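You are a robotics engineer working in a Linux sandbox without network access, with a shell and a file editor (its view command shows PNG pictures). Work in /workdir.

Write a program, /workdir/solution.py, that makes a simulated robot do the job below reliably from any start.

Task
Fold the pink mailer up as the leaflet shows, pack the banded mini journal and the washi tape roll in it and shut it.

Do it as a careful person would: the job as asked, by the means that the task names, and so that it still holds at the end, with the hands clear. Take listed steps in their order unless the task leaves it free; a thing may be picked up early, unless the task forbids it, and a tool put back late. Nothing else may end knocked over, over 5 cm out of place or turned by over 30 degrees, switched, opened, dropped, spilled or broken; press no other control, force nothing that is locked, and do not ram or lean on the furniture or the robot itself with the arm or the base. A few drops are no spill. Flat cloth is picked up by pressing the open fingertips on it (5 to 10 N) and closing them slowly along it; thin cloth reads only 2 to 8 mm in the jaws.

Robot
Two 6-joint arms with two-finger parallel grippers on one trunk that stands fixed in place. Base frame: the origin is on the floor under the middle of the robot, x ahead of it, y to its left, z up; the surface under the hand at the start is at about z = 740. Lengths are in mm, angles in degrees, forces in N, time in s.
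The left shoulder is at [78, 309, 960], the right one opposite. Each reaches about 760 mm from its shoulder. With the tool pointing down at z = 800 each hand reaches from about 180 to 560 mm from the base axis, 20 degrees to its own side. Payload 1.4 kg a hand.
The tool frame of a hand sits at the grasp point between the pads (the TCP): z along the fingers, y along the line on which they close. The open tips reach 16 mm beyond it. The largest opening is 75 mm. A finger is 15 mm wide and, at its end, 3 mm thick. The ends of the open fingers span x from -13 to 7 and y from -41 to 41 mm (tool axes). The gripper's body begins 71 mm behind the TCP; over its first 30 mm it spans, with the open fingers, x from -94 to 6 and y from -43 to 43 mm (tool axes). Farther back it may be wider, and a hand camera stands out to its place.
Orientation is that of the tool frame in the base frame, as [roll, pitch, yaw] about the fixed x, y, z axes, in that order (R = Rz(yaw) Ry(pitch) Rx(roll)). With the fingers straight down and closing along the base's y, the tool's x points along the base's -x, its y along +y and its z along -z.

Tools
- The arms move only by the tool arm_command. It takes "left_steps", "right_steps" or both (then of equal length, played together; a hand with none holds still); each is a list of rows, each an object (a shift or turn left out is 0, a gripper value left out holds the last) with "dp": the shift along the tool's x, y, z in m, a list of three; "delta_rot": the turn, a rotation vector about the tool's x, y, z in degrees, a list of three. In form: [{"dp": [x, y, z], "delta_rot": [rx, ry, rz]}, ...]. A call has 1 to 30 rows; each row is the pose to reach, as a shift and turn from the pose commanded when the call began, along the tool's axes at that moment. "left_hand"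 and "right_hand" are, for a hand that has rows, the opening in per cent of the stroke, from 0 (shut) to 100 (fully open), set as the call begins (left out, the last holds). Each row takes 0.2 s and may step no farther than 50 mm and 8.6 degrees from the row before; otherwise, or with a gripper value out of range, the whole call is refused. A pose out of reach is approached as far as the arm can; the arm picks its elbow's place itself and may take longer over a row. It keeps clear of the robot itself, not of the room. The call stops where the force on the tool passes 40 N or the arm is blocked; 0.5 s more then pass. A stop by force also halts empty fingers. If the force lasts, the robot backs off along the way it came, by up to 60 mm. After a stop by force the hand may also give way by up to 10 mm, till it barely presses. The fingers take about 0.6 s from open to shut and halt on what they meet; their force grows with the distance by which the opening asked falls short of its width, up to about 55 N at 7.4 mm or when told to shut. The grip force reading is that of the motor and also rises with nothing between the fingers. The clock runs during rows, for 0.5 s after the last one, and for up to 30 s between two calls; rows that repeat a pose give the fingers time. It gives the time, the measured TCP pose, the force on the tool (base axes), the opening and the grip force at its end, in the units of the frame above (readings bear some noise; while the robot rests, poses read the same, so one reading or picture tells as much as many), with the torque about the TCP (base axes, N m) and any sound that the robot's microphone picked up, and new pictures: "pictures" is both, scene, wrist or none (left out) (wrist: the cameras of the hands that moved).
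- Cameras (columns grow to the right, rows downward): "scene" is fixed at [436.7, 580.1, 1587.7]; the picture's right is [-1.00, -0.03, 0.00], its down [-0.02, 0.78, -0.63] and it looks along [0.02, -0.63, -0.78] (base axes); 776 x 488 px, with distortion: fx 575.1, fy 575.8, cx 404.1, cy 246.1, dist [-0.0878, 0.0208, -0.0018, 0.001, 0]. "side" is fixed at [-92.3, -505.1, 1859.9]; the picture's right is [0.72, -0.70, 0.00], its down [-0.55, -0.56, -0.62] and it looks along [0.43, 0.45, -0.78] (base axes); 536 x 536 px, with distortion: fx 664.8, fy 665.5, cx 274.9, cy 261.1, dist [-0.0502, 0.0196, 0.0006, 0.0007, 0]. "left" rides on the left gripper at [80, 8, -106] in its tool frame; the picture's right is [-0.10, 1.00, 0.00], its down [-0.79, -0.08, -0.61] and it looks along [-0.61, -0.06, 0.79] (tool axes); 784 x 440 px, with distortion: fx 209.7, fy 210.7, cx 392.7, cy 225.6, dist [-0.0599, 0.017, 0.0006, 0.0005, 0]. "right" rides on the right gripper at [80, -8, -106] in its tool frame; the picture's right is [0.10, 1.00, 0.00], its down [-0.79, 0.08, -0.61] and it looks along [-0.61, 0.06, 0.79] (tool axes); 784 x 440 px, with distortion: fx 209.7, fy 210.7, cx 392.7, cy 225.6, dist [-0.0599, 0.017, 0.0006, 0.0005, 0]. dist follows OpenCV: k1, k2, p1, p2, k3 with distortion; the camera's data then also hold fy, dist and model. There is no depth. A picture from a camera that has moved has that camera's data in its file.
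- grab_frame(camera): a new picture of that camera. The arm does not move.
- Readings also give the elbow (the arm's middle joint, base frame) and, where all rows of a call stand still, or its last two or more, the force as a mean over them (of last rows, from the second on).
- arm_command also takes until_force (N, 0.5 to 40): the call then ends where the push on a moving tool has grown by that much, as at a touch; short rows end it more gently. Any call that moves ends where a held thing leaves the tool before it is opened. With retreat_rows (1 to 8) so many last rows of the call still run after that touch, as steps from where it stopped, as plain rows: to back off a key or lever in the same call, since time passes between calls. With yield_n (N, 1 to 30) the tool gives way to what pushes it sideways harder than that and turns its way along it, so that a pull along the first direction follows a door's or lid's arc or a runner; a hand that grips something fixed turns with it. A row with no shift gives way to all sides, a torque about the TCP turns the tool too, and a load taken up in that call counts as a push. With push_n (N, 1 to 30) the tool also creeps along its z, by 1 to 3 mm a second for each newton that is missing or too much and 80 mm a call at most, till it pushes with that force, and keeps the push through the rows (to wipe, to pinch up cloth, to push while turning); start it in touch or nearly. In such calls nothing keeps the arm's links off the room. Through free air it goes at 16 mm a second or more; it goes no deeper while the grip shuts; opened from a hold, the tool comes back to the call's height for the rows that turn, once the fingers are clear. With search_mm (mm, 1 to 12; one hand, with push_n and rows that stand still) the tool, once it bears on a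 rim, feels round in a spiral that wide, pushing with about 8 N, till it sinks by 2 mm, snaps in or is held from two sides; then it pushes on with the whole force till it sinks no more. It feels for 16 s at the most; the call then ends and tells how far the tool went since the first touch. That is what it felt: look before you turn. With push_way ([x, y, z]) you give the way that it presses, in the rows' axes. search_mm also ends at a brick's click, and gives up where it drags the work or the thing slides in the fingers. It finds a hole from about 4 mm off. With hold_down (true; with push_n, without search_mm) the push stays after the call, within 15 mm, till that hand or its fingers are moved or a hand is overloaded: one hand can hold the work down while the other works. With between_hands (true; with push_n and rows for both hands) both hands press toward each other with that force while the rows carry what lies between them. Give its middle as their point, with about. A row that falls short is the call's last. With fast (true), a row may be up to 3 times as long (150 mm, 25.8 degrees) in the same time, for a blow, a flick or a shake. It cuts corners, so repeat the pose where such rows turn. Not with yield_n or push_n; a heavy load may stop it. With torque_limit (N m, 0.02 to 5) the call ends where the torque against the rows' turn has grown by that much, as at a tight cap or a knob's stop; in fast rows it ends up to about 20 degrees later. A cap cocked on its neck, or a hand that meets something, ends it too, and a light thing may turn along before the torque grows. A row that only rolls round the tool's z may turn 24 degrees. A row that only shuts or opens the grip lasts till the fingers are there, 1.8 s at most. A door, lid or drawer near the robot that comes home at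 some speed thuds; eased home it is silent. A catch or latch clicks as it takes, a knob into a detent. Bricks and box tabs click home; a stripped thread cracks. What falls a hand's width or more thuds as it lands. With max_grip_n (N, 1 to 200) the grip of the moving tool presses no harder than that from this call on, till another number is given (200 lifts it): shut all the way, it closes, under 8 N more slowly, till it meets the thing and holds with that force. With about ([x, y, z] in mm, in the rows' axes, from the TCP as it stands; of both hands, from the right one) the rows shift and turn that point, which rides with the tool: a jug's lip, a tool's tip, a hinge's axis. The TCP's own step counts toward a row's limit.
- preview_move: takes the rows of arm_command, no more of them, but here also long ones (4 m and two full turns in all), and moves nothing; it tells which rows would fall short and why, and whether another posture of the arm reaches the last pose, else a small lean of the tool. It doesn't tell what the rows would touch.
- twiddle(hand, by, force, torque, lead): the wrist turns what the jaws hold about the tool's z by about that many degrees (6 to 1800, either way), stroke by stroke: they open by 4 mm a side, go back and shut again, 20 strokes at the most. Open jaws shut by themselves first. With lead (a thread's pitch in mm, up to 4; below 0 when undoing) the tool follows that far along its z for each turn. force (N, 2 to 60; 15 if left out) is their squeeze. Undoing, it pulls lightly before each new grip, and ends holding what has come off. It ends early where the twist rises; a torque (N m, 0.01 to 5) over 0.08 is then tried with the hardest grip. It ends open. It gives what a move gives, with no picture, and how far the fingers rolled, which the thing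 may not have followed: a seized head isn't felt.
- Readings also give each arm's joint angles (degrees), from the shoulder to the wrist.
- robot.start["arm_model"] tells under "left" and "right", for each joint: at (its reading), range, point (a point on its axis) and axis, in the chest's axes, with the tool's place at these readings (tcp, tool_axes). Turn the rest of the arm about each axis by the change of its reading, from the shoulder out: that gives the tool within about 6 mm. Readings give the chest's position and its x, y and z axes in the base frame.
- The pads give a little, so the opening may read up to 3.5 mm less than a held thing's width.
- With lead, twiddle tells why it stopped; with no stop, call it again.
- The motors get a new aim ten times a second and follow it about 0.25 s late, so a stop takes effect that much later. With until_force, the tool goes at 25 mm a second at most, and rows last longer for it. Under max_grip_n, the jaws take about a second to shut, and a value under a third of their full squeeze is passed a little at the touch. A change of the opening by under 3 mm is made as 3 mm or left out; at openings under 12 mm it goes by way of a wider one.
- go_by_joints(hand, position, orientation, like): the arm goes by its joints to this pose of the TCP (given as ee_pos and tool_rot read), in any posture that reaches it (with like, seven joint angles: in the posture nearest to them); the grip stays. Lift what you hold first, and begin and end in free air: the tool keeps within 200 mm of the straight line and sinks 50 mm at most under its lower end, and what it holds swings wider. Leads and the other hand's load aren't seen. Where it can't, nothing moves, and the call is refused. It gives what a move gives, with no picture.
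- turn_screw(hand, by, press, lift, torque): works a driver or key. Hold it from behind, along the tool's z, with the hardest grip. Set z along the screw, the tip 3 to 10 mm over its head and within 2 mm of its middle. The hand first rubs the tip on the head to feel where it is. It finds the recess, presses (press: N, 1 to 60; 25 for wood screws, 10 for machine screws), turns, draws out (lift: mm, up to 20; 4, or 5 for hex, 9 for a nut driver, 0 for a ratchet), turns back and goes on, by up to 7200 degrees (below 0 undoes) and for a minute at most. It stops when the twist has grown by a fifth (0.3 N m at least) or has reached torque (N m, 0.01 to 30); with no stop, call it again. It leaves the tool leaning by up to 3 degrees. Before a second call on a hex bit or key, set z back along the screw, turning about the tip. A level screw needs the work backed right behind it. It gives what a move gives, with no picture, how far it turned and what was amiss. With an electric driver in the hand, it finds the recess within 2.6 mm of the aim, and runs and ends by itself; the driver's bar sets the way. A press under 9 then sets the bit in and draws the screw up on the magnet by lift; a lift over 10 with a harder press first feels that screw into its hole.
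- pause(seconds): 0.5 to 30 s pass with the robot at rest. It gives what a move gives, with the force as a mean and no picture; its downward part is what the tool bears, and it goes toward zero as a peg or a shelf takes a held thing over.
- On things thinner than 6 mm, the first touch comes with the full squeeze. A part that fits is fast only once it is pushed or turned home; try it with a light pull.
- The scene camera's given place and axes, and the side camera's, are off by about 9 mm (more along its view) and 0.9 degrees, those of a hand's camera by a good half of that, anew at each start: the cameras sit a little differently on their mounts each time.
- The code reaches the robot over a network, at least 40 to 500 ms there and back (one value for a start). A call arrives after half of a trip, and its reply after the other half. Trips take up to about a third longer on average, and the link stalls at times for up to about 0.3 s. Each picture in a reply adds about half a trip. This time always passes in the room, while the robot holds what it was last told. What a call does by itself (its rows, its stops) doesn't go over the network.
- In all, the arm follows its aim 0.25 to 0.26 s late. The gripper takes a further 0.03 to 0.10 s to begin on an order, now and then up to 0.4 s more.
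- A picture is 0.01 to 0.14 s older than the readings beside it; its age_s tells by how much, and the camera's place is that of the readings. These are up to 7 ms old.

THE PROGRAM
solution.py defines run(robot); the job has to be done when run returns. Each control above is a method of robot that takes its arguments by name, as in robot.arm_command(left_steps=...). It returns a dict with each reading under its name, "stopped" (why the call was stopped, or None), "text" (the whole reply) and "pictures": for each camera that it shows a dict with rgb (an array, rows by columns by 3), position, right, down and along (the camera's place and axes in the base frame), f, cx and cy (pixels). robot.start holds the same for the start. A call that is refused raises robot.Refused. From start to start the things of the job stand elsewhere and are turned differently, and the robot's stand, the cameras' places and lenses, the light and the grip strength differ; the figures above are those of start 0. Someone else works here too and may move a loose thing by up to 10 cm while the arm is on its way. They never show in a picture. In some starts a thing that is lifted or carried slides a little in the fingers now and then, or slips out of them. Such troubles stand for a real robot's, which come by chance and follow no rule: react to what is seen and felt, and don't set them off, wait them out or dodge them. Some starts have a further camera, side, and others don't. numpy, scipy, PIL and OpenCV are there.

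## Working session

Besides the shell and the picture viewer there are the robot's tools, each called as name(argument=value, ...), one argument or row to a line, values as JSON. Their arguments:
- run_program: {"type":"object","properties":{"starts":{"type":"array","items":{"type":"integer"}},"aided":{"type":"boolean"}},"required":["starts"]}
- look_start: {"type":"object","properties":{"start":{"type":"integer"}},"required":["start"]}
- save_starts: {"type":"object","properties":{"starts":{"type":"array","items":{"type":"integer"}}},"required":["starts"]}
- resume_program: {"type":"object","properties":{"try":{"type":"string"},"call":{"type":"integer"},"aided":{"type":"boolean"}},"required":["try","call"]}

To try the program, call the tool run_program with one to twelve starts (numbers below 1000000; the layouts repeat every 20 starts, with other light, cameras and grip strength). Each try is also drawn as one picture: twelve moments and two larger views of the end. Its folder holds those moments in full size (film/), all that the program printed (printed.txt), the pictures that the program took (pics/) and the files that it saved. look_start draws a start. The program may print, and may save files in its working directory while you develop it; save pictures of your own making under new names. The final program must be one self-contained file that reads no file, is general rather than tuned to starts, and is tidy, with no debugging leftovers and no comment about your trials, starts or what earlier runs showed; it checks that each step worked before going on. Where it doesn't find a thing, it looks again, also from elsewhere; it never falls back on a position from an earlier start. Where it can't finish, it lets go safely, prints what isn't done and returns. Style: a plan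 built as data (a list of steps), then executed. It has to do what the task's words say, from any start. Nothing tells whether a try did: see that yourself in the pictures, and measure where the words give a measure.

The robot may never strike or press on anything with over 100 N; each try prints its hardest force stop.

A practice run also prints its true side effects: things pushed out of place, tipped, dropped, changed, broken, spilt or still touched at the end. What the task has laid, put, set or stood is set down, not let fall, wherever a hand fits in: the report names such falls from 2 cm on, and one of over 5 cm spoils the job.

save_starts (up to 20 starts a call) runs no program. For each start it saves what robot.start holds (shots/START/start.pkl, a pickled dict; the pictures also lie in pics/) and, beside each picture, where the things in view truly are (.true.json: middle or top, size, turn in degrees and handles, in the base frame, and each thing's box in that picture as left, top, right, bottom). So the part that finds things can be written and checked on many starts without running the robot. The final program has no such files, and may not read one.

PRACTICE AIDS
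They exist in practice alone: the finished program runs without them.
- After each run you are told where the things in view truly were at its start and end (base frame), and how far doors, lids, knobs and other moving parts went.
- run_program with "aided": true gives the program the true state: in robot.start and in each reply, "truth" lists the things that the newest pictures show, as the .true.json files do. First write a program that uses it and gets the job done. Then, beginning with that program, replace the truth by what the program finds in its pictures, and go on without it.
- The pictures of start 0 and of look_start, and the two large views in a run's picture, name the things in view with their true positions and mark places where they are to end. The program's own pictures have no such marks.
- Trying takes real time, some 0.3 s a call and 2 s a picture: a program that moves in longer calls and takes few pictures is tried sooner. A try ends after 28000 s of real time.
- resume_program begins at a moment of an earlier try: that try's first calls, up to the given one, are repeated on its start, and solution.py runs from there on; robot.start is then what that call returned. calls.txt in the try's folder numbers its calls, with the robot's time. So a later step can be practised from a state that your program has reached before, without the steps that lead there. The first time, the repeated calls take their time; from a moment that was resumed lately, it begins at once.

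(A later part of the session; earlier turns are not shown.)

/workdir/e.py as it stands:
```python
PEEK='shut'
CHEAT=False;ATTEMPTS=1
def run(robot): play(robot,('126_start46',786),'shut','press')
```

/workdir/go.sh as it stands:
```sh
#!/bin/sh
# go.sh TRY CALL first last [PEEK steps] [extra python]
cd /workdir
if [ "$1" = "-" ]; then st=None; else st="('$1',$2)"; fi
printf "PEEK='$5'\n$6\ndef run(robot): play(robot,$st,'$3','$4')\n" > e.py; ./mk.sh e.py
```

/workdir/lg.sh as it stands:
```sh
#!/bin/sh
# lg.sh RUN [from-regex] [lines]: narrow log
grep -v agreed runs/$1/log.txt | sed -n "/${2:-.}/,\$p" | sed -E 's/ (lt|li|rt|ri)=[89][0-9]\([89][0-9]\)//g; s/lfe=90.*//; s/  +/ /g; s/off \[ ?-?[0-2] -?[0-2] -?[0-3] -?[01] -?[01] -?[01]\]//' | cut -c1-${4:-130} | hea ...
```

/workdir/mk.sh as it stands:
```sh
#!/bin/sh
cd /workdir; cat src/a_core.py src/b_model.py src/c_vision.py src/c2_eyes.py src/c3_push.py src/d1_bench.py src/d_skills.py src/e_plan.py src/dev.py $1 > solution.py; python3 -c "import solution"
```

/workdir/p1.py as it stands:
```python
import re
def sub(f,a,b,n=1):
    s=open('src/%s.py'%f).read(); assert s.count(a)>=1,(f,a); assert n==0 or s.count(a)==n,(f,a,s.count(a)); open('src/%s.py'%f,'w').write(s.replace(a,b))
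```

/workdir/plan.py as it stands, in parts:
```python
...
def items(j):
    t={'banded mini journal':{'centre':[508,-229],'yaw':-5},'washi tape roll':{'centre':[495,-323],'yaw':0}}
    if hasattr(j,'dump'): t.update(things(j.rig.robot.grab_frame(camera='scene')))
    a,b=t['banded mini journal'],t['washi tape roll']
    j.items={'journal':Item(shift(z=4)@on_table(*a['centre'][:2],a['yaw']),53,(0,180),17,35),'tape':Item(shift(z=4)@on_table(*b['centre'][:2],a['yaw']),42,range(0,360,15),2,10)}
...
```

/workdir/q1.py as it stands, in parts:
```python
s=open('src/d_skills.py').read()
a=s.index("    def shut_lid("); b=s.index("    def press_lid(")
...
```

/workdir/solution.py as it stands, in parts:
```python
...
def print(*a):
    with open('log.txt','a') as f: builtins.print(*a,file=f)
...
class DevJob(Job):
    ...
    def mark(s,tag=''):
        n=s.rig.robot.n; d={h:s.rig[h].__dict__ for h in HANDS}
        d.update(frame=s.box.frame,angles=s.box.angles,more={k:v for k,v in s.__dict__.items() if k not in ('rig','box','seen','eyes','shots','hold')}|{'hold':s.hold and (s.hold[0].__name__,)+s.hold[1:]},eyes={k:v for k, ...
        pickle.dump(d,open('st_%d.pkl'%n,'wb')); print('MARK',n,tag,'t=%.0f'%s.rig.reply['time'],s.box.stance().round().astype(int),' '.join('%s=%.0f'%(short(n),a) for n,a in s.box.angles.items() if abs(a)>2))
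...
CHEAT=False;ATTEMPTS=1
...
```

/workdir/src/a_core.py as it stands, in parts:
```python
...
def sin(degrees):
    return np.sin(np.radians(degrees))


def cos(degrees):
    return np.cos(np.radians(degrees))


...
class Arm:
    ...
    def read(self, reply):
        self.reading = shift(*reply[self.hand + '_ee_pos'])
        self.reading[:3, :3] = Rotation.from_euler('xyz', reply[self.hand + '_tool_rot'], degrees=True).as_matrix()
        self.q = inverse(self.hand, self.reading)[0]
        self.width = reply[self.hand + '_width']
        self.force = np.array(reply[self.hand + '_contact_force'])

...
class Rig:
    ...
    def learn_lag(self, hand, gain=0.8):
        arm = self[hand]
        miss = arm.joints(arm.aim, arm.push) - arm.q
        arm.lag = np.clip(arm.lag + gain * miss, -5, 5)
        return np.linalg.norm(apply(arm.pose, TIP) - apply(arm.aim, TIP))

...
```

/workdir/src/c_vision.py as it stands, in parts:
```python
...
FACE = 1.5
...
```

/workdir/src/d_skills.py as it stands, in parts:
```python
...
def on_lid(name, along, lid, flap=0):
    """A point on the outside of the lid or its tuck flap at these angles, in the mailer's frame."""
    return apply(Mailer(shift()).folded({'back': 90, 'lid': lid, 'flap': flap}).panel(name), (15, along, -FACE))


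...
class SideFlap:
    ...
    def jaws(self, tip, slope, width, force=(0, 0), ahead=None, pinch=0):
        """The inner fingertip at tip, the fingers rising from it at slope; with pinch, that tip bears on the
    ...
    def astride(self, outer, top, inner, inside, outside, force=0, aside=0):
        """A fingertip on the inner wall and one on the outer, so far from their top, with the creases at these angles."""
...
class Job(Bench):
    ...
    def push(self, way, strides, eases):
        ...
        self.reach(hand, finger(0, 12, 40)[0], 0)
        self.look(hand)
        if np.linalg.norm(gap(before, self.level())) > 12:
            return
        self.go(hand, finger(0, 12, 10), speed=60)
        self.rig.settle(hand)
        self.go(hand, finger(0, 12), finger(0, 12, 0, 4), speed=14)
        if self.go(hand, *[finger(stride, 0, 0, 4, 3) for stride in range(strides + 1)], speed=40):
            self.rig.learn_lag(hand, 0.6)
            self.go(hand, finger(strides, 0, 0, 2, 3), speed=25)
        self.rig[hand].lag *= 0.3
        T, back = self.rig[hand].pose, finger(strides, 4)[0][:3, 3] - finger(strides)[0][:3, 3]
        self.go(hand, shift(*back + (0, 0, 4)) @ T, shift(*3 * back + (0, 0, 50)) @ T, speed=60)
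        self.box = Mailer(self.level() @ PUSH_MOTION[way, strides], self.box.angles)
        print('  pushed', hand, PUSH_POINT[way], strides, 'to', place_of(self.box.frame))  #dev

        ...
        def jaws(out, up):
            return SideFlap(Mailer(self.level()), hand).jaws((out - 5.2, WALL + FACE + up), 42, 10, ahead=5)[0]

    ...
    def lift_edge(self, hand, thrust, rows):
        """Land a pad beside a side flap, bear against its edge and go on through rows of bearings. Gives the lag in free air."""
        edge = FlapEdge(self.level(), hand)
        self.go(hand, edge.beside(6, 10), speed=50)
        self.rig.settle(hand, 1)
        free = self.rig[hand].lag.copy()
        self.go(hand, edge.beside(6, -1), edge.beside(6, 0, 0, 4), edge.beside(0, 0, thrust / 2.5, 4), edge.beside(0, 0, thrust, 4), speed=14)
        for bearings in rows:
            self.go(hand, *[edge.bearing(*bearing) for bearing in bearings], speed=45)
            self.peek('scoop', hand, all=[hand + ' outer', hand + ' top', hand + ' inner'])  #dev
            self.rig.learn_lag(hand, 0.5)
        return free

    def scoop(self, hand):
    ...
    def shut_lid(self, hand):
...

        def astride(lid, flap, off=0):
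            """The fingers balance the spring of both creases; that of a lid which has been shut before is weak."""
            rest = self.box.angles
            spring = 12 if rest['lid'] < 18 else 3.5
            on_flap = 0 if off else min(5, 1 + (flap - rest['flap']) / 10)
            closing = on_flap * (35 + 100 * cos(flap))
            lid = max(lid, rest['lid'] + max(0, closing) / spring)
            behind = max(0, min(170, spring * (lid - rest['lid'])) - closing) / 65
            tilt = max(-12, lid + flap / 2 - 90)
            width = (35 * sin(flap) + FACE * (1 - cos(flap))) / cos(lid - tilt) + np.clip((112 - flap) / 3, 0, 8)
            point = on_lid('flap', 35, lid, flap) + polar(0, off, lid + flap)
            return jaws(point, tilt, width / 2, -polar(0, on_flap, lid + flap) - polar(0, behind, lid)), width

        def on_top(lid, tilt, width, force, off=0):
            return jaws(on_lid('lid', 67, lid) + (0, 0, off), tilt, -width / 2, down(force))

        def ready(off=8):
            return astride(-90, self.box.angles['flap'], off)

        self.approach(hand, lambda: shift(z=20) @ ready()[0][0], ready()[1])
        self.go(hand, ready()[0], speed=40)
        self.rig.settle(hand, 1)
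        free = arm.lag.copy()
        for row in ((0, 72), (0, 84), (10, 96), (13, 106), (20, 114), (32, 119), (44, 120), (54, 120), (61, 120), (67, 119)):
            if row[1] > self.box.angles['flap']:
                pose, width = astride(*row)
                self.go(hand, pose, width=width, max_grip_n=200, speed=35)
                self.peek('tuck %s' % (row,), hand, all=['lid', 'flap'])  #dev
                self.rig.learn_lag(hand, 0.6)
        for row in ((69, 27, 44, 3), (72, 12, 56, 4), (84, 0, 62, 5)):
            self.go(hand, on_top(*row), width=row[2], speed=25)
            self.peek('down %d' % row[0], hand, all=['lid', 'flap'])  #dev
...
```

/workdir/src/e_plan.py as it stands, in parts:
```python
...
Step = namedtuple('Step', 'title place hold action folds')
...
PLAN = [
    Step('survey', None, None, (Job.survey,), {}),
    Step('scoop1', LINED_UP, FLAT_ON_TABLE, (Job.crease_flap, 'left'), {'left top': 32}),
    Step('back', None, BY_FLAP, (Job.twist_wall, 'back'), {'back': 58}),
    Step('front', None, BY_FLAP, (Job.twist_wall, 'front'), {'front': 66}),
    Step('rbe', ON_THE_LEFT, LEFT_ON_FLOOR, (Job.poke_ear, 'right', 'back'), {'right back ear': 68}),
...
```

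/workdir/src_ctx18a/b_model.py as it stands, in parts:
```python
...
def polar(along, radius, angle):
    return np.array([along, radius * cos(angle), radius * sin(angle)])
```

resume_program(
  try="126_start46",
  call=727,
  aided=true,
)

```text
start 46: the program ran to its end; ended at 1091 s after 82 calls; force stops 0; side effects: none; picture: runs/132_start46/film.png
truly, at the start (base frame, mm): pink mailer middle [235.0, 214.0, 741.0], turned -99.0 degrees; banded mini journal middle [289.0, -144.0, 752.0], turned 150.0 degrees; pink mailer inside top [239.0, 214.0, 743.0], turned -99.0 degrees; washi tape roll middle [342.0, -66.0, 752.0], turned -34.0 degrees; pink mailer left back ear middle [329.0, 309.0, 741.0], turned to 0.0 degrees (shut 90.0, open 0.0); pink mailer left outer wall middle [253.0, 331.0, 741.0], turned to -0.0 degrees (shut 90.0, open 0.0); pink mailer left wall top middle [257.0, 363.0, 741.0], turned to -0.0 degrees (shut 90.0, open 0.0); pink mailer left inner wall middle [262.0, 394.0, 741.0], turned to -0.0 degrees (shut 90.0, open 0.0); pink mailer left lid wing middle [408.0, 288.0, 741.0], turned to 0.0 degrees (shut 90.0, open 0.0); pink mailer back wall middle [315.0, 202.0, 741.0], turned to -0.0 degrees (shut 90.0, open 0.0); pink mailer left front ear middle [173.0, 332.0, 741.0], turned to -0.0 degrees (shut 90.0, open 0.0); pink mailer lid middle [393.0, 191.0, 741.0], turned to -0.0 degrees (shut 90.0, open 0.0); pink mailer front wall middle [156.0, 226.0, 741.0], turned to 0.0 degrees (shut 90.0, open 0.0); pink mailer tuck flap middle [467.0, 179.0, 741.0], turned to -0.0 degrees (shut 90.0, open 0.0); pink mailer right back ear middle [297.0, 96.0, 741.0], turned to 0.0 degrees (shut 90.0, open 0.0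); order board middle [311.0, -111.0, 742.0], turned 146.0 degrees
truly, at the end (base frame, mm): pink mailer middle [408.0, 92.0, 741.0], turned -94.0 degrees; pink mailer lid middle [409.0, 92.0, 797.0], turned to 91.5 degrees (shut 90.0, open 0.0); pink mailer right wall top middle [403.0, 7.0, 799.0], turned to 91.8 degrees (shut 90.0, open 0.0); pink mailer front wall middle [357.0, 95.0, 770.0], turned to 89.3 degrees (shut 90.0, open 0.0); pink mailer tuck flap middle [360.0, 95.0, 769.0], turned to 88.1 degrees (shut 90.0, open 0.0); pink mailer right lid wing middle [405.0, 16.0, 776.0], turned to 91.2 degrees (shut 90.0, open 0.0); pink mailer right front ear middle [374.0, 9.0, 769.0], turned to 89.4 degrees (shut 90.0, open 0.0); pink mailer right inner wall middle [403.0, 11.0, 771.0], turned to 87.5 degrees (shut 90.0, open 0.0); pink mailer right outer wall middle [403.0, 4.0, 771.0], turned to 89.5 degrees (shut 90.0, open 0.0); pink mailer back wall middle [459.0, 89.0, 771.0], turned to 91.2 degrees (shut 90.0, open 0.0); pink mailer left wall top middle [414.0, 177.0, 799.0], turned to 94.7 degrees (shut 90.0, open 0.0); pink mailer left lid wing middle [414.0, 169.0, 776.0], turned to 89.0 degrees (shut 90.0, open 0.0); pink mailer left inner wall middle [413.0, 173.0, 771.0], turned to 84.6 degrees (shut 90.0, open 0.0); pink mailer left outer wall middle [414.0, 181.0, 771.0], turned to 89.5 degrees (shut 90.0, open 0.0); order board middle [311.0, -111.0, 742.0], turned 146.0 degrees; mailer leaflet middle [706.0, 89.0, 873.0], turned -100.0 degrees
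truly, parts that move: pink mailer left back ear turns from 90 (shut) to 0 (open) degrees: 0 at the start, 0 to 0 on the way, 0 at the end; pink mailer left outer wall turns from 90 (shut) to 0 (open) degrees: -0 at the start, -0 to 90.4 on the way, 89.5 at the end; pink mailer left wall top turns from 90 (shut) to 0 (open) degrees: -0 at the start, -0 to 94.7 on the way, 94.7 at the end; pink mailer left inner wall turns from 90 (shut) to 0 (open) degrees: -0 at the start, -0 to 92.9 on the way, 84.6 at the end; pink mailer left lid wing turns from 90 (shut) to 0 (open) degrees: 0 at the start, 0 to 89 on the way, 89 at the end; pink mailer back wall turns from 90 (shut) to 0 (open) degrees: -0 at the start, -0 to 91.3 on the way, 91.2 at the end; pink mailer left front ear turns from 90 (shut) to 0 (open) degrees: -0 at the start, -0 to 90 on the way, 89.4 at the end; pink mailer lid turns from 90 (shut) to 0 (open) degrees: -0 at the start, -0 to 91.5 on the way, 91.5 at the end
done [] 0 cheats 0 clicks 83s
```

```bash
cd /workdir && ./lg.sh 132_start46 'tuck' 30 150; ./go.sh 126_start46 786 shut press "shut" "CHEAT=False;ATTEMPTS=1"
```

```text
 758 tuck (0, 72) lid=9 flap=88  | err [ 1.2 -0.6 -4.4] F [-1.6 3.2 2.8] w 46.2
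 760 tuck (0, 84) lid=8 flap=98  | err [ 4. 1.3 -4.4] F [ 3.4 -7.4 0.7] w 49.5
 762 tuck (10, 96) lid=6 flap=107  | err [ 3.8 1.6 -3.9] F [-0.3 -0.1 3.5] w 45.6
 764 tuck (13, 106) lid=8 flap=112  | err [ 2.9 2.7 -1.1] F [0.4 0.3 4.5] w 42.0
 766 tuck (20, 114) lid=11 flap=119  | err [0.3 5.1 4.1] F [1.3 2.5 5.4] w 39.3
 768 tuck (32, 119) lid=21 flap=126  | err [-0.9 6.7 4.9] F [-0.5 3.7 3.6] w 38.4
 770 tuck (44, 120) lid=34 flap=128  | err [-1.4 6.4 4.7] F [-1.2 4.4 3. ] w 37.8
 772 tuck (54, 120) lid=44 flap=128  | err [-1.3 5.2 4.8] F [0.4 0.9 4.7] w 38.1
 774 tuck (61, 120) lid=51 flap=128  | err [-1.2 4.8 5.9] F [-0.5 0.9 2.7] w 38.1
 776 tuck (67, 119) lid=56 flap=128  | err [-1.3 4.4 6.5] F [ 2.6 -1.4 4.4] w 38.1
 778 down 69 lid=71 flap=102 off [ 0 -3 -1 0 0 -1] | err [-1.2 -3.8 -3.4] F [0.8 2.5 2.5] w 44.1
 780 down 72 lid=88 flap=91 off [ 1 -8 -2 0 0 -4] | err [ 4.4 -26.4 -16.4] F [ 0.5 -2.9 1.6] w 56.4
 782 down 84 lid=91 flap=88 off [ 1 -8 -2 0 0 -4] | err [ 3.1 -24.1 -6.9] F [ 2.3 -2.9 6. ] w 62.1
 784 down lid=92 flap=88 off [ 1 -8 -2 0 0 -4] | err [ 3.9 -19.5 2.4] F [ 3. -2.6 15.4] w 61.8
 787 shut lid=92 flap=88 off [ 0 -8 -1 0 0 -4] | err [ 0. -2.7 -4.1] F [ 0.1 -0.5 -1.2] w 62.1
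 791 look 5 lid  
MARK 791 shut t=1052 [409 87 -94 0 0 -1] front=90 back=92 lid=89 flap=90 
 799 look 3 rw 
 803 pinned | err [-0.6 0.6 -1.7] F [-2.9 1.5 12.3] w 0.0
 proud -1.9
 809 look 3 lw 
MARK 809 press t=1091 [409 87 -94 0 0 -1] front=90 back=93 lid=89 flap=90 
```

resume_program(
  try="126_start46",
  call=786,
  aided=true,
)

```text
start 46: the program ran to its end; ended at 1188 s after 107 calls; force stops 0; side effects: none; picture: runs/133_start46/film.png
truly, at the start (base frame, mm): pink mailer middle [235.0, 214.0, 741.0], turned -99.0 degrees; banded mini journal middle [289.0, -144.0, 752.0], turned 150.0 degrees; pink mailer inside top [239.0, 214.0, 743.0], turned -99.0 degrees; washi tape roll middle [342.0, -66.0, 752.0], turned -34.0 degrees; pink mailer left back ear middle [329.0, 309.0, 741.0], turned to 0.0 degrees (shut 90.0, open 0.0); pink mailer left outer wall middle [253.0, 331.0, 741.0], turned to -0.0 degrees (shut 90.0, open 0.0); pink mailer left wall top middle [257.0, 363.0, 741.0], turned to -0.0 degrees (shut 90.0, open 0.0); pink mailer left inner wall middle [262.0, 394.0, 741.0], turned to -0.0 degrees (shut 90.0, open 0.0); pink mailer left lid wing middle [408.0, 288.0, 741.0], turned to 0.0 degrees (shut 90.0, open 0.0); pink mailer back wall middle [315.0, 202.0, 741.0], turned to -0.0 degrees (shut 90.0, open 0.0); pink mailer left front ear middle [173.0, 332.0, 741.0], turned to -0.0 degrees (shut 90.0, open 0.0); pink mailer lid middle [393.0, 191.0, 741.0], turned to -0.0 degrees (shut 90.0, open 0.0); pink mailer front wall middle [156.0, 226.0, 741.0], turned to 0.0 degrees (shut 90.0, open 0.0); pink mailer tuck flap middle [467.0, 179.0, 741.0], turned to -0.0 degrees (shut 90.0, open 0.0);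 pink mailer right back ear middle [297.0, 96.0, 741.0], turned to 0.0 degrees (shut 90.0, open 0.0); order board middle [311.0, -111.0, 742.0], turned 146.0 degrees
truly, at the end (base frame, mm): pink mailer middle [434.0, 95.0, 741.0], turned -85.0 degrees; pink mailer lid middle [434.0, 95.0, 797.0], turned to 91.5 degrees (shut 90.0, open 0.0); pink mailer right wall top middle [442.0, 10.0, 799.0], turned to 91.5 degrees (shut 90.0, open 0.0); pink mailer front wall middle [382.0, 90.0, 770.0], turned to 89.3 degrees (shut 90.0, open 0.0); pink mailer tuck flap middle [385.0, 90.0, 769.0], turned to 88.1 degrees (shut 90.0, open 0.0); pink mailer right lid wing middle [442.0, 19.0, 776.0], turned to 91.1 degrees (shut 90.0, open 0.0); pink mailer right front ear middle [413.0, 8.0, 769.0], turned to 89.4 degrees (shut 90.0, open 0.0); pink mailer right inner wall middle [442.0, 14.0, 771.0], turned to 87.8 degrees (shut 90.0, open 0.0); pink mailer right outer wall middle [443.0, 7.0, 771.0], turned to 89.5 degrees (shut 90.0, open 0.0); pink mailer back wall middle [485.0, 100.0, 771.0], turned to 91.2 degrees (shut 90.0, open 0.0); pink mailer left wall top middle [426.0, 180.0, 799.0], turned to 94.0 degrees (shut 90.0, open 0.0); pink mailer left lid wing middle [428.0, 172.0, 776.0], turned to 89.0 degrees (shut 90.0, open 0.0); pink mailer left inner wall middle [426.0, 176.0, 771.0], turned to 85.2 degrees (shut 90.0, open 0.0); pink mailer left outer wall middle [426.0, 183.0, 771.0], turned to 89.5 degrees (shut 90.0, open 0.0); order board middle [311.0, -111.0, 742.0], turned 146.0 degrees; mailer leaflet middle [706.0, 89.0, 873.0], turned -100.0 degrees
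truly, parts that move: pink mailer left back ear turns from 90 (shut) to 0 (open) degrees: 0 at the start, 0 to 0 on the way, 0 at the end; pink mailer left outer wall turns from 90 (shut) to 0 (open) degrees: -0 at the start, -0 to 90.4 on the way, 89.5 at the end; pink mailer left wall top turns from 90 (shut) to 0 (open) degrees: -0 at the start, -0 to 94.1 on the way, 94 at the end; pink mailer left inner wall turns from 90 (shut) to 0 (open) degrees: -0 at the start, -0 to 85.4 on the way, 85.2 at the end; pink mailer left lid wing turns from 90 (shut) to 0 (open) degrees: 0 at the start, 0 to 89.1 on the way, 89 at the end; pink mailer back wall turns from 90 (shut) to 0 (open) degrees: -0 at the start, -0 to 91.2 on the way, 91.2 at the end; pink mailer left front ear turns from 90 (shut) to 0 (open) degrees: -0 at the start, -0 to 90 on the way, 89.4 at the end; pink mailer lid turns from 90 (shut) to 0 (open) degrees: -0 at the start, -0 to 91.5 on the way, 91.5 at the end
done [] 0 cheats 0 clicks 114s
```

```bash
cd /workdir && ./lg.sh 133_start46 'crimp .24' 30 150
```

```text
 827 crimp (24, 134) 39 lid=36 flap=127  | err [-0.7 -3.3 -2.5] F [ 2.2 -0.8 2. ] w 51.6
 834 look 4 rfe  
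 839 look 3 rw rw=91(96) 
 845 tuck (0, 84) lid=68 flap=88 | err [ 3.7 2.9 -3.5] F [ 0.3 0.9 -0.8] w 61.5
 847 tuck (10, 96) lid=67 flap=93 | err [ 4.4 0.1 -3.9] F [ 0.1 -1.3 0.7] w 54.9
 849 tuck (13, 106) lid=53 flap=106 off [-2 2 -1 0 0 2] | err [4.1 6. 3.3] F [ 1.9 -2.8 1. ] w 47.4
 851 tuck (20, 114) lid=49 flap=110 off [-2 4 -1 0 0 4] | err [ 4.2 3.3 -3. ] F [ 3.9 -7.8 0.6] w 40.5
 853 tuck (32, 119) lid=51 flap=115 off [-2 5 -1 0 0 4] | err [ 3.3 2.2 -4.4] F [ 0.8 -1.2 -0.3] w 37.8
 855 tuck (44, 120) lid=51 flap=114 off [-2 5 -1 0 0 4] | err [ 2.7 2.2 -1.9] F [0.4 0.3 0.9] w 37.8
 857 tuck (54, 120) lid=60 flap=111 off [-2 5 -1 0 0 4] | err [ 1.5 0.3 -2.2] F [ 1.9 -0.4 -0.1] w 37.8
 859 tuck (61, 120) lid=64 flap=110 off [-2 5 -1 0 0 4] | err [0.9 1.2 1.9] F [-0.8 1.6 0.5] w 37.8
 861 tuck (67, 119) lid=66 flap=108 off [-2 5 -1 0 0 4] | err [-1. 0. 6.] F [ 0.8 -0.1 1.5] w 37.8
 863 down 69 lid=80 flap=99 off [-2 5 0 0 0 4] | err [ -2.8 -14.2 -8. ] F [ 0.5 -0.4 -0.7] w 43.8
 865 down 72 lid=86 flap=94 off [-2 5 -1 0 0 4] | err [ -0.6 -22.1 -11.8] F [ 0.2 -1.3 3.9] w 55.8
 867 down 84 lid=92 flap=88 off [-2 4 -1 0 0 4] | err [ -1.3 -19.1 -7.7] F [ 2.6 -4.4 2.8] w 61.8
 869 down lid=92 flap=88 off [-2 4 -1 0 0 4] | err [ 0.1 -6.6 0.8] F [ 0.5 -0.8 12.7] w 61.8
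 872 shut lid=92 flap=88 off [-2 5 0 0 0 4] | err [ 1.1 -4. -7.3] F [ 1.5 -0.7 -2. ] w 61.8
 876 look 6 rw rw=91(96) 
MARK 876 shut t=1148 [435 90 -85 0 0 -1] front=90 back=93 lid=88 flap=90 
 884 look 6 rw rw=91(96) 
 887 pinned | err [-0.1 0.1 -1.5] F [-0.8 0.7 12.6] w 0.0
 proud -1.7
 893 look 5 rw rw=91(96) 
MARK 893 press t=1187 [435 90 -85 0 0 -1] front=90 back=93 lid=89 flap=90 
```

```bash
cd /workdir && python3 - <<'E'
from p1 import sub
s=open('src/d_skills.py').read()
a=s.index("        def astride(lid, flap, off=0):"); b=s.index("        def on_top(lid, tilt")
new='''        def astride(lid, flap, off=0):
            """The fingers balance both creases. A lid that has been shut before is slack, and the mailer then gives way a little."""
            rest = self.box.angles
            slack, lid = rest['lid'] > 18, max(lid, rest['lid'] + 4 * (not off))
            on_flap = 0 if off else min(5, 1 + (flap - rest['flap']) / 10)
            on_top = 0 if off else np.interp(flap, (96, 114), (0, 2.5 if slack else 5.5))
            tilt = max(-12, lid + flap / 2 - 90)
            width = (35 * sin(flap) + FACE * (1 - cos(flap))) / cos(lid - tilt) + np.clip((118 - flap) / 3, 1, 8)
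            point = on_lid('flap', 35, lid, flap) + polar(0, off, lid + flap) + (0, 5 * (slack and flap > 110), 0)
            return jaws(point, tilt, width / 2, -polar(0, on_flap, lid + flap) - polar(0, on_top, lid)), width

'''.replace('on_top','behind')
s=s[:a]+new+s[b:]
open('src/d_skills.py','w').write(s)
sub('d_skills',"((0, 72), (0, 84), (10, 96), (13, 106), (20, 114), (32, 119), (44, 120), (54, 120), (61, 120), (67, 119))","((0, 72), (8, 84), (10, 96), (14, 106), (22, 114), (33, 119), (44, 120), (54, 120), (62, 120), (70, 119))")
sub('d_skills',"""                self.rig.learn_lag(hand, 0.6)
        for row in ((69, 27, 44, 3), (72, 12, 56, 4), (84, 0, 62, 5)):""","""                self.rig.learn_lag(hand, 0.5)
        arm.lag = (free + arm.lag) / 2
        for row in ((71, 30, 44, 3), (74, 12, 56, 4), (84, 0, 62, 5)):""")
E
./go.sh 126_start46 727 shut shut "shut" "CHEAT=False;ATTEMPTS=1"
```

```text
(no output)
```

resume_program(
  try="126_start46",
  call=727,
  aided=true,
)

```text
start 46: the program ran to its end; ended at 1052 s after 62 calls; force stops 0; side effects: mailer left roll is still touched; picture: runs/134_start46/film.png
truly, at the start (base frame, mm): pink mailer middle [235.0, 214.0, 741.0], turned -99.0 degrees; banded mini journal middle [289.0, -144.0, 752.0], turned 150.0 degrees; pink mailer inside top [239.0, 214.0, 743.0], turned -99.0 degrees; washi tape roll middle [342.0, -66.0, 752.0], turned -34.0 degrees; pink mailer left back ear middle [329.0, 309.0, 741.0], turned to 0.0 degrees (shut 90.0, open 0.0); pink mailer left outer wall middle [253.0, 331.0, 741.0], turned to -0.0 degrees (shut 90.0, open 0.0); pink mailer left wall top middle [257.0, 363.0, 741.0], turned to -0.0 degrees (shut 90.0, open 0.0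); pink mailer left inner wall middle [262.0, 394.0, 741.0], turned to -0.0 degrees (shut 90.0, open 0.0); pink mailer left lid wing middle [408.0, 288.0, 741.0], turned to 0.0 degrees (shut 90.0, open 0.0); pink mailer back wall middle [315.0, 202.0, 741.0], turned to -0.0 degrees (shut 90.0, open 0.0); pink mailer left front ear middle [173.0, 332.0, 741.0], turned to -0.0 degrees (shut 90.0, open 0.0); pink mailer lid middle [393.0, 191.0, 741.0], turned to -0.0 degrees (shut 90.0, open 0.0); pink mailer front wall middle [156.0, 226.0, 741.0], turned to 0.0 degrees (shut 90.0, open 0.0); pink mailer tuck flap middle [467.0, 179.0, 741.0], turned to -0.0 degrees (shut 90.0, open 0.0); pink mailer right back ear middle [297.0, 96.0, 741.0], turned to 0.0 degrees (shut 90.0, open 0.0); order board middle [311.0, -111.0, 742.0], turned 146.0 degrees
truly, at the end (base frame, mm): pink mailer middle [415.0, 94.0, 741.0], turned -90.0 degrees; pink mailer left wall top middle [414.0, 178.0, 799.0], turned to 94.2 degrees (shut 90.0, open 0.0); pink mailer left lid wing middle [415.0, 171.0, 776.0], turned to 89.0 degrees (shut 90.0, open 0.0); pink mailer left outer wall middle [414.0, 182.0, 771.0], turned to 90.4 degrees (shut 90.0, open 0.0); pink mailer left inner wall middle [414.0, 175.0, 771.0], turned to 85.1 degrees (shut 90.0, open 0.0); pink mailer left front ear middle [385.0, 179.0, 769.0], turned to 90.0 degrees (shut 90.0, open 0.0); pink mailer lid middle [415.0, 94.0, 797.0], turned to 91.4 degrees (shut 90.0, open 0.0); pink mailer front wall middle [363.0, 94.0, 770.0], turned to 89.3 degrees (shut 90.0, open 0.0); pink mailer tuck flap middle [366.0, 94.0, 769.0], turned to 88.1 degrees (shut 90.0, open 0.0); pink mailer right wall top middle [415.0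, 9.0, 799.0], turned to 92.3 degrees (shut 90.0, open 0.0); pink mailer right lid wing middle [416.0, 17.0, 776.0], turned to 91.2 degrees (shut 90.0, open 0.0); pink mailer right front ear middle [386.0, 9.0, 769.0], turned to 89.4 degrees (shut 90.0, open 0.0); pink mailer right inner wall middle [415.0, 13.0, 771.0], turned to 87.0 degrees (shut 90.0, open 0.0); pink mailer back wall middle [465.0, 94.0, 771.0], turned to 91.2 degrees (shut 90.0, open 0.0); pink mailer right outer wall middle [415.0, 5.0, 771.0], turned to 89.5 degrees (shut 90.0, open 0.0); order board middle [311.0, -111.0, 742.0], turned 146.0 degrees
truly, parts that move: pink mailer left back ear turns from 90 (shut) to 0 (open) degrees: 0 at the start, 0 to 0 on the way, 0 at the end; pink mailer left outer wall turns from 90 (shut) to 0 (open) degrees: -0 at the start, -0 to 90.4 on the way, 90.4 at the end; pink mailer left wall top turns from 90 (shut) to 0 (open) degrees: -0 at the start, -0 to 94.2 on the way, 94.2 at the end; pink mailer left inner wall turns from 90 (shut) to 0 (open) degrees: -0 at the start, -0 to 92.9 on the way, 85.1 at the end; pink mailer left lid wing turns from 90 (shut) to 0 (open) degrees: 0 at the start, 0 to 89 on the way, 89 at the end; pink mailer back wall turns from 90 (shut) to 0 (open) degrees: -0 at the start, -0 to 91.3 on the way, 91.2 at the end; pink mailer left front ear turns from 90 (shut) to 0 (open) degrees: -0 at the start, -0 to 90 on the way, 90 at the end; pink mailer lid turns from 90 (shut) to 0 (open) degrees: -0 at the start, -0 to 91.5 on the way, 91.4 at the end
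done [] 0 cheats 0 clicks 62s
```

```bash
cd /workdir && ./lg.sh 134_start46 'tuck' 17 150; ./go.sh 126_start46 786 shut shut "shut" "CHEAT=False;ATTEMPTS=1"
```

```text
 756 tuck (0, 72) lid=9 flap=72  | err [-0.1 -0.2 -3.4] F [-3.3 7.7 3.4] w 44.4
 758 tuck (8, 84) lid=9 flap=89  | err [ 1.2 -0.2 -3.4] F [ 3.4 -7.7 0.9] w 47.4
 760 tuck (10, 96) lid=9 flap=107  | err [ 2.1 4.4 -2.8] F [ 2.1 -2. 3.6] w 47.4
 762 tuck (14, 106) lid=15 flap=109  | err [ 0.7 -7.9 -4.1] F [-1.9 4.6 3.6] w 43.5
 764 tuck (22, 114) lid=18 flap=112  | err [ 0.2 -2.4 3.9] F [-3. 6.6 5. ] w 42.0
 766 tuck (33, 119) lid=31 flap=118  | err [ 0.8 -2.9 1.6] F [-1.1 2.7 5.8] w 39.3
 768 tuck (44, 120) lid=41 flap=127  | err [ 0.6 1.5 -1.4] F [1.6 0.2 6.3] w 37.5
 770 tuck (54, 120) lid=52 flap=127  | err [ 1.4 2.8 -1.3] F [0.6 0.1 4.9] w 37.2
 772 tuck (62, 120) lid=57 flap=127  | err [1.9 4.2 2.9] F [-0.6 0.6 3. ] w 37.2
 774 tuck (70, 119) lid=63 flap=128  | err [1.5 5.1 4.1] F [ 0. -0.4 4.2] w 37.8
 776 down 71 lid=67 flap=114  | err [0. 5.1 0.7] F [-1.7 2.1 -0.1] w 44.7
 778 down 74 lid=64 flap=104  | err [-0.3 10.3 4.6] F [ 1.9 -0.7 2.5] w 55.8
 780 down 84 lid=89 flap=90  | err [ 0.2 -3.3 -5.6] F [ 2.6 -2.6 2.3] w 61.8
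 782 down lid=91 flap=88  | err [ 0.7 -2. 1.6] F [ 1.5 -0. 12.1] w 61.8
 785 shut lid=92 flap=88  | err [-2.4 -0.3 -2.4] F [ 0.7 -0.1 -2.3] w 61.8
 789 look 5 lid  
MARK 789 shut t=1051 [416 89 -90 0 0 -1] front=90 back=93 lid=88 flap=90 
```

resume_program(
  try="126_start46",
  call=786,
  aided=true,
)

```text
start 46: the program ran to its end; ended at 1150 s after 93 calls; force stops 0; side effects: mailer left roll is still touched; picture: runs/135_start46/film.png
truly, at the start (base frame, mm): pink mailer middle [235.0, 214.0, 741.0], turned -99.0 degrees; banded mini journal middle [289.0, -144.0, 752.0], turned 150.0 degrees; pink mailer inside top [239.0, 214.0, 743.0], turned -99.0 degrees; washi tape roll middle [342.0, -66.0, 752.0], turned -34.0 degrees; pink mailer left back ear middle [329.0, 309.0, 741.0], turned to 0.0 degrees (shut 90.0, open 0.0); pink mailer left outer wall middle [253.0, 331.0, 741.0], turned to -0.0 degrees (shut 90.0, open 0.0); pink mailer left wall top middle [257.0, 363.0, 741.0], turned to -0.0 degrees (shut 90.0, open 0.0); pink mailer left inner wall middle [262.0, 394.0, 741.0], turned to -0.0 degrees (shut 90.0, open 0.0); pink mailer left lid wing middle [408.0, 288.0, 741.0], turned to 0.0 degrees (shut 90.0, open 0.0); pink mailer back wall middle [315.0, 202.0, 741.0], turned to -0.0 degrees (shut 90.0, open 0.0); pink mailer left front ear middle [173.0, 332.0, 741.0], turned to -0.0 degrees (shut 90.0, open 0.0); pink mailer lid middle [393.0, 191.0, 741.0], turned to -0.0 degrees (shut 90.0, open 0.0); pink mailer front wall middle [156.0, 226.0, 741.0], turned to 0.0 degrees (shut 90.0, open 0.0); pink mailer tuck flap middle [467.0, 179.0, 741.0], turned to -0.0 degrees (shut 90.0, open 0.0); pink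 mailer right back ear middle [297.0, 96.0, 741.0], turned to 0.0 degrees (shut 90.0, open 0.0); order board middle [311.0, -111.0, 742.0], turned 146.0 degrees
truly, at the end (base frame, mm): pink mailer middle [432.0, 94.0, 741.0], turned -87.0 degrees; pink mailer left wall top middle [427.0, 178.0, 799.0], turned to 93.8 degrees (shut 90.0, open 0.0); pink mailer left outer wall middle [427.0, 182.0, 771.0], turned to 90.4 degrees (shut 90.0, open 0.0); pink mailer left lid wing middle [429.0, 171.0, 776.0], turned to 89.0 degrees (shut 90.0, open 0.0); pink mailer left inner wall middle [428.0, 175.0, 771.0], turned to 85.5 degrees (shut 90.0, open 0.0); pink mailer left front ear middle [398.0, 177.0, 769.0], turned to 90.0 degrees (shut 90.0, open 0.0); pink mailer lid middle [432.0, 94.0, 797.0], turned to 91.4 degrees (shut 90.0, open 0.0); pink mailer front wall middle [380.0, 91.0, 770.0], turned to 89.3 degrees (shut 90.0, open 0.0); pink mailer tuck flap middle [383.0, 91.0, 769.0], turned to 88.1 degrees (shut 90.0, open 0.0); pink mailer right wall top middle [437.0, 9.0, 799.0], turned to 91.7 degrees (shut 90.0, open 0.0); pink mailer right lid wing middle [437.0, 18.0, 776.0], turned to 91.1 degrees (shut 90.0, open 0.0); pink mailer right inner wall middle [436.0, 13.0, 771.0], turned to 87.6 degrees (shut 90.0, open 0.0); pink mailer back wall middle [483.0, 97.0, 771.0], turned to 91.2 degrees (shut 90.0, open 0.0); pink mailer right outer wall middle [437.0, 6.0, 771.0], turned to 89.5 degrees (shut 90.0, open 0.0); order board middle [311.0, -111.0, 742.0], turned 146.0 degrees; mailer leaflet middle [706.0, 89.0, 873.0], turned -100.0 degrees
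truly, parts that move: pink mailer left back ear turns from 90 (shut) to 0 (open) degrees: 0 at the start, 0 to 0 on the way, 0 at the end; pink mailer left outer wall turns from 90 (shut) to 0 (open) degrees: -0 at the start, -0 to 90.4 on the way, 90.4 at the end; pink mailer left wall top turns from 90 (shut) to 0 (open) degrees: -0 at the start, -0 to 94.1 on the way, 93.8 at the end; pink mailer left inner wall turns from 90 (shut) to 0 (open) degrees: -0 at the start, -0 to 85.7 on the way, 85.5 at the end; pink mailer left lid wing turns from 90 (shut) to 0 (open) degrees: 0 at the start, 0 to 89 on the way, 89 at the end; pink mailer back wall turns from 90 (shut) to 0 (open) degrees: -0 at the start, -0 to 91.3 on the way, 91.2 at the end; pink mailer left front ear turns from 90 (shut) to 0 (open) degrees: -0 at the start, -0 to 90 on the way, 90 at the end; pink mailer lid turns from 90 (shut) to 0 (open) degrees: -0 at the start, -0 to 91.5 on the way, 91.4 at the end
done [] 0 cheats 0 clicks 133s
```

```bash
cd /workdir && ./lg.sh 135_start46 'tuck' 17 150
```

```text
 848 tuck (8, 84) lid=52 flap=87 | err [ 3. 0.6 -7. ] F [-1. 1. 0.2] w 62.1
 850 tuck (10, 96) lid=52 flap=100 | err [ 3.5 2.4 -4.4] F [-2.3 2.5 0.3] w 56.4
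 852 tuck (14, 106) lid=55 flap=104 | err [ 3.9 -0.1 -6.5] F [-0.7 0.2 1.6] w 48.3
 854 tuck (22, 114) lid=56 flap=115 | err [ 3.8 -3.8 -6.4] F [-1.4 -0.6 1.3] w 39.9
 856 tuck (33, 119) lid=56 flap=120 | err [ 3.8 -2. -4.4] F [-1.6 -0.7 1.3] w 39.3
 858 tuck (44, 120) lid=56 flap=120 | err [ 3.6 -2.3 -3.9] F [-1.5 -0.3 0.5] w 39.3
 860 tuck (54, 120) lid=61 flap=122 | err [ 3.6 0.1 -2.1] F [-0.2 -0.7 1.1] w 39.3
 862 tuck (62, 120) lid=64 flap=124 off [-1 1 -1 0 0 2] | err [2. 2.4 3.8] F [-1.4 0.1 0.8] w 39.3
 864 tuck (70, 119) lid=64 flap=128 off [-1 2 -1 0 0 2] | err [-1.3 6.7 10.7] F [ 0.2 -1.4 1.5] w 39.3
 866 down 71 lid=71 flap=104 off [-1 2 -1 0 0 2] | err [-2.6 4.9 0.4] F [ 1.4 -0. 1.5] w 43.5
 868 down 74 lid=85 flap=94 | err [ 4.4 -10. -11.5] F [ 1.3 -2.3 1.7] w 55.5
 870 down 84 lid=91 flap=88 | err [ 3.9 -6.9 -8. ] F [ 2.1 -2.6 3.5] w 61.5
 872 down lid=92 flap=88 | err [ 3.9 -4.8 1.2] F [ 1.1 -0.9 13.4] w 61.5
 875 shut lid=92 flap=88 | err [ 0.6 -1.9 -5.9] F [ 2.2 -3.6 -0.5] w 61.5
 879 look 5 rw rw=91(96) 
MARK 879 shut t=1149 [433 89 -87 0 0 -1] front=90 back=93 lid=88 flap=90 
```

```bash
cd /workdir && python3 - <<'E'
from p1 import sub
sub('d_skills',"((71, 30, 44, 3), (74, 12, 56, 4), (84, 0, 62, 5))","((71, 30, 44, 3.5), (75, 12, 56, 4.5), (84, 0, 62, 5))")
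T={'survey':'find the mailer','scoop1':'lift a side flap to carry it by','back':'fold up the back wall','front':'fold up the front wall',
'rbe':'fold in the right back ear','rfe':'fold in the right front ear','scoop2':'crease the right side wall','stand':'stand the right side wall','roll':'roll the right inner wall in',
'lean':'lean the lid back','lbe':'fold in the left back ear','lfe':'fold in the left front ear','lift':'crease the left side wall','stand2':'stand the left side wall','roll2':'roll the left inner wall in',
'pack1':'pack the washi tape','pack2':'pack the journal','wing1':'fold the left lid wing','wing2':'fold the right lid wing','bend':'fold the tuck flap','shut':'shut the lid','press':'press the lid home','end':'see that it stays shut'}
for k,v in T.items(): sub('e_plan',"Step('%s',"%k,"Step('%s',"%v)
sub('dev',"PEEK=''; CHEAT=True","PEEK=''; CHEAT=True\nSHORT=%r\nPLAN=[p._replace(title=SHORT.get(p.title,p.title)) for p in PLAN]"%{v:k for k,v in T.items()})
E
cat > fin.sh <<'E'
#!/bin/sh
# builds the final solution.py
cd /workdir; cat src/head.py src/a_core.py src/b_model.py src/c_vision.py src/c2_eyes.py src/c3_push.py src/d1_bench.py src/d_skills.py src/e_plan.py | grep -v '#dev *$' > solution.py; python3 -c "import solution"; grep -n 'peek\|mark(\|#dev\|print(' solution.py; wc -l solution.py
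E
chmod +x fin.sh; cat > src/head.py <<'E'
"""Fold a flat mailer box, pack a journal and a tape roll in it and shut it, with two soft arms.

The program keeps a model of the mailer, hinged panels that are fitted to the camera pictures before and after
every step. PLAN, at the end of the file, lists the steps and the folds that each must be seen to have made.
Lengths are in mm, angles in degrees and forces in N.
"""
E
./fin.sh; cp -r src src_ctx19a; cat r.py
```

```text
2178:            print('%s: %s' % (waiting[0].title, trouble))
2189:    print('Not done: ' + '; '.join(step.title for step in undone) if undone else 'The mailer is folded, packed and shut.')
2189 solution.py
import sys,glob,re
# r.py RUN [pattern]: digest of the logs of a batch
for d in sorted(glob.glob('/workdir/runs/%s_start*'%sys.argv[1]),key=lambda x:int(x.split('start')[-1])):
    try: L=open(d+'/log.txt').read().split('\n')
    except: continue
    pat=sys.argv[2] if len(sys.argv)>2 else r'^\w+: |TROUBLE|regrouped|STOP(?!.*left the tool)|out of reach|thud|look (1[0-9]|[2-9][0-9])|Error'
    print('==',d.split('/')[-1]); [print(l[:int(sys.argv[3]) if len(sys.argv)>3 else 170]) for l in L if re.search(pat,l)]
```

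```bash
cd /workdir && ./go.sh - 0 survey end "roll shut" "CHEAT=False"
```

```text
(no output)
```

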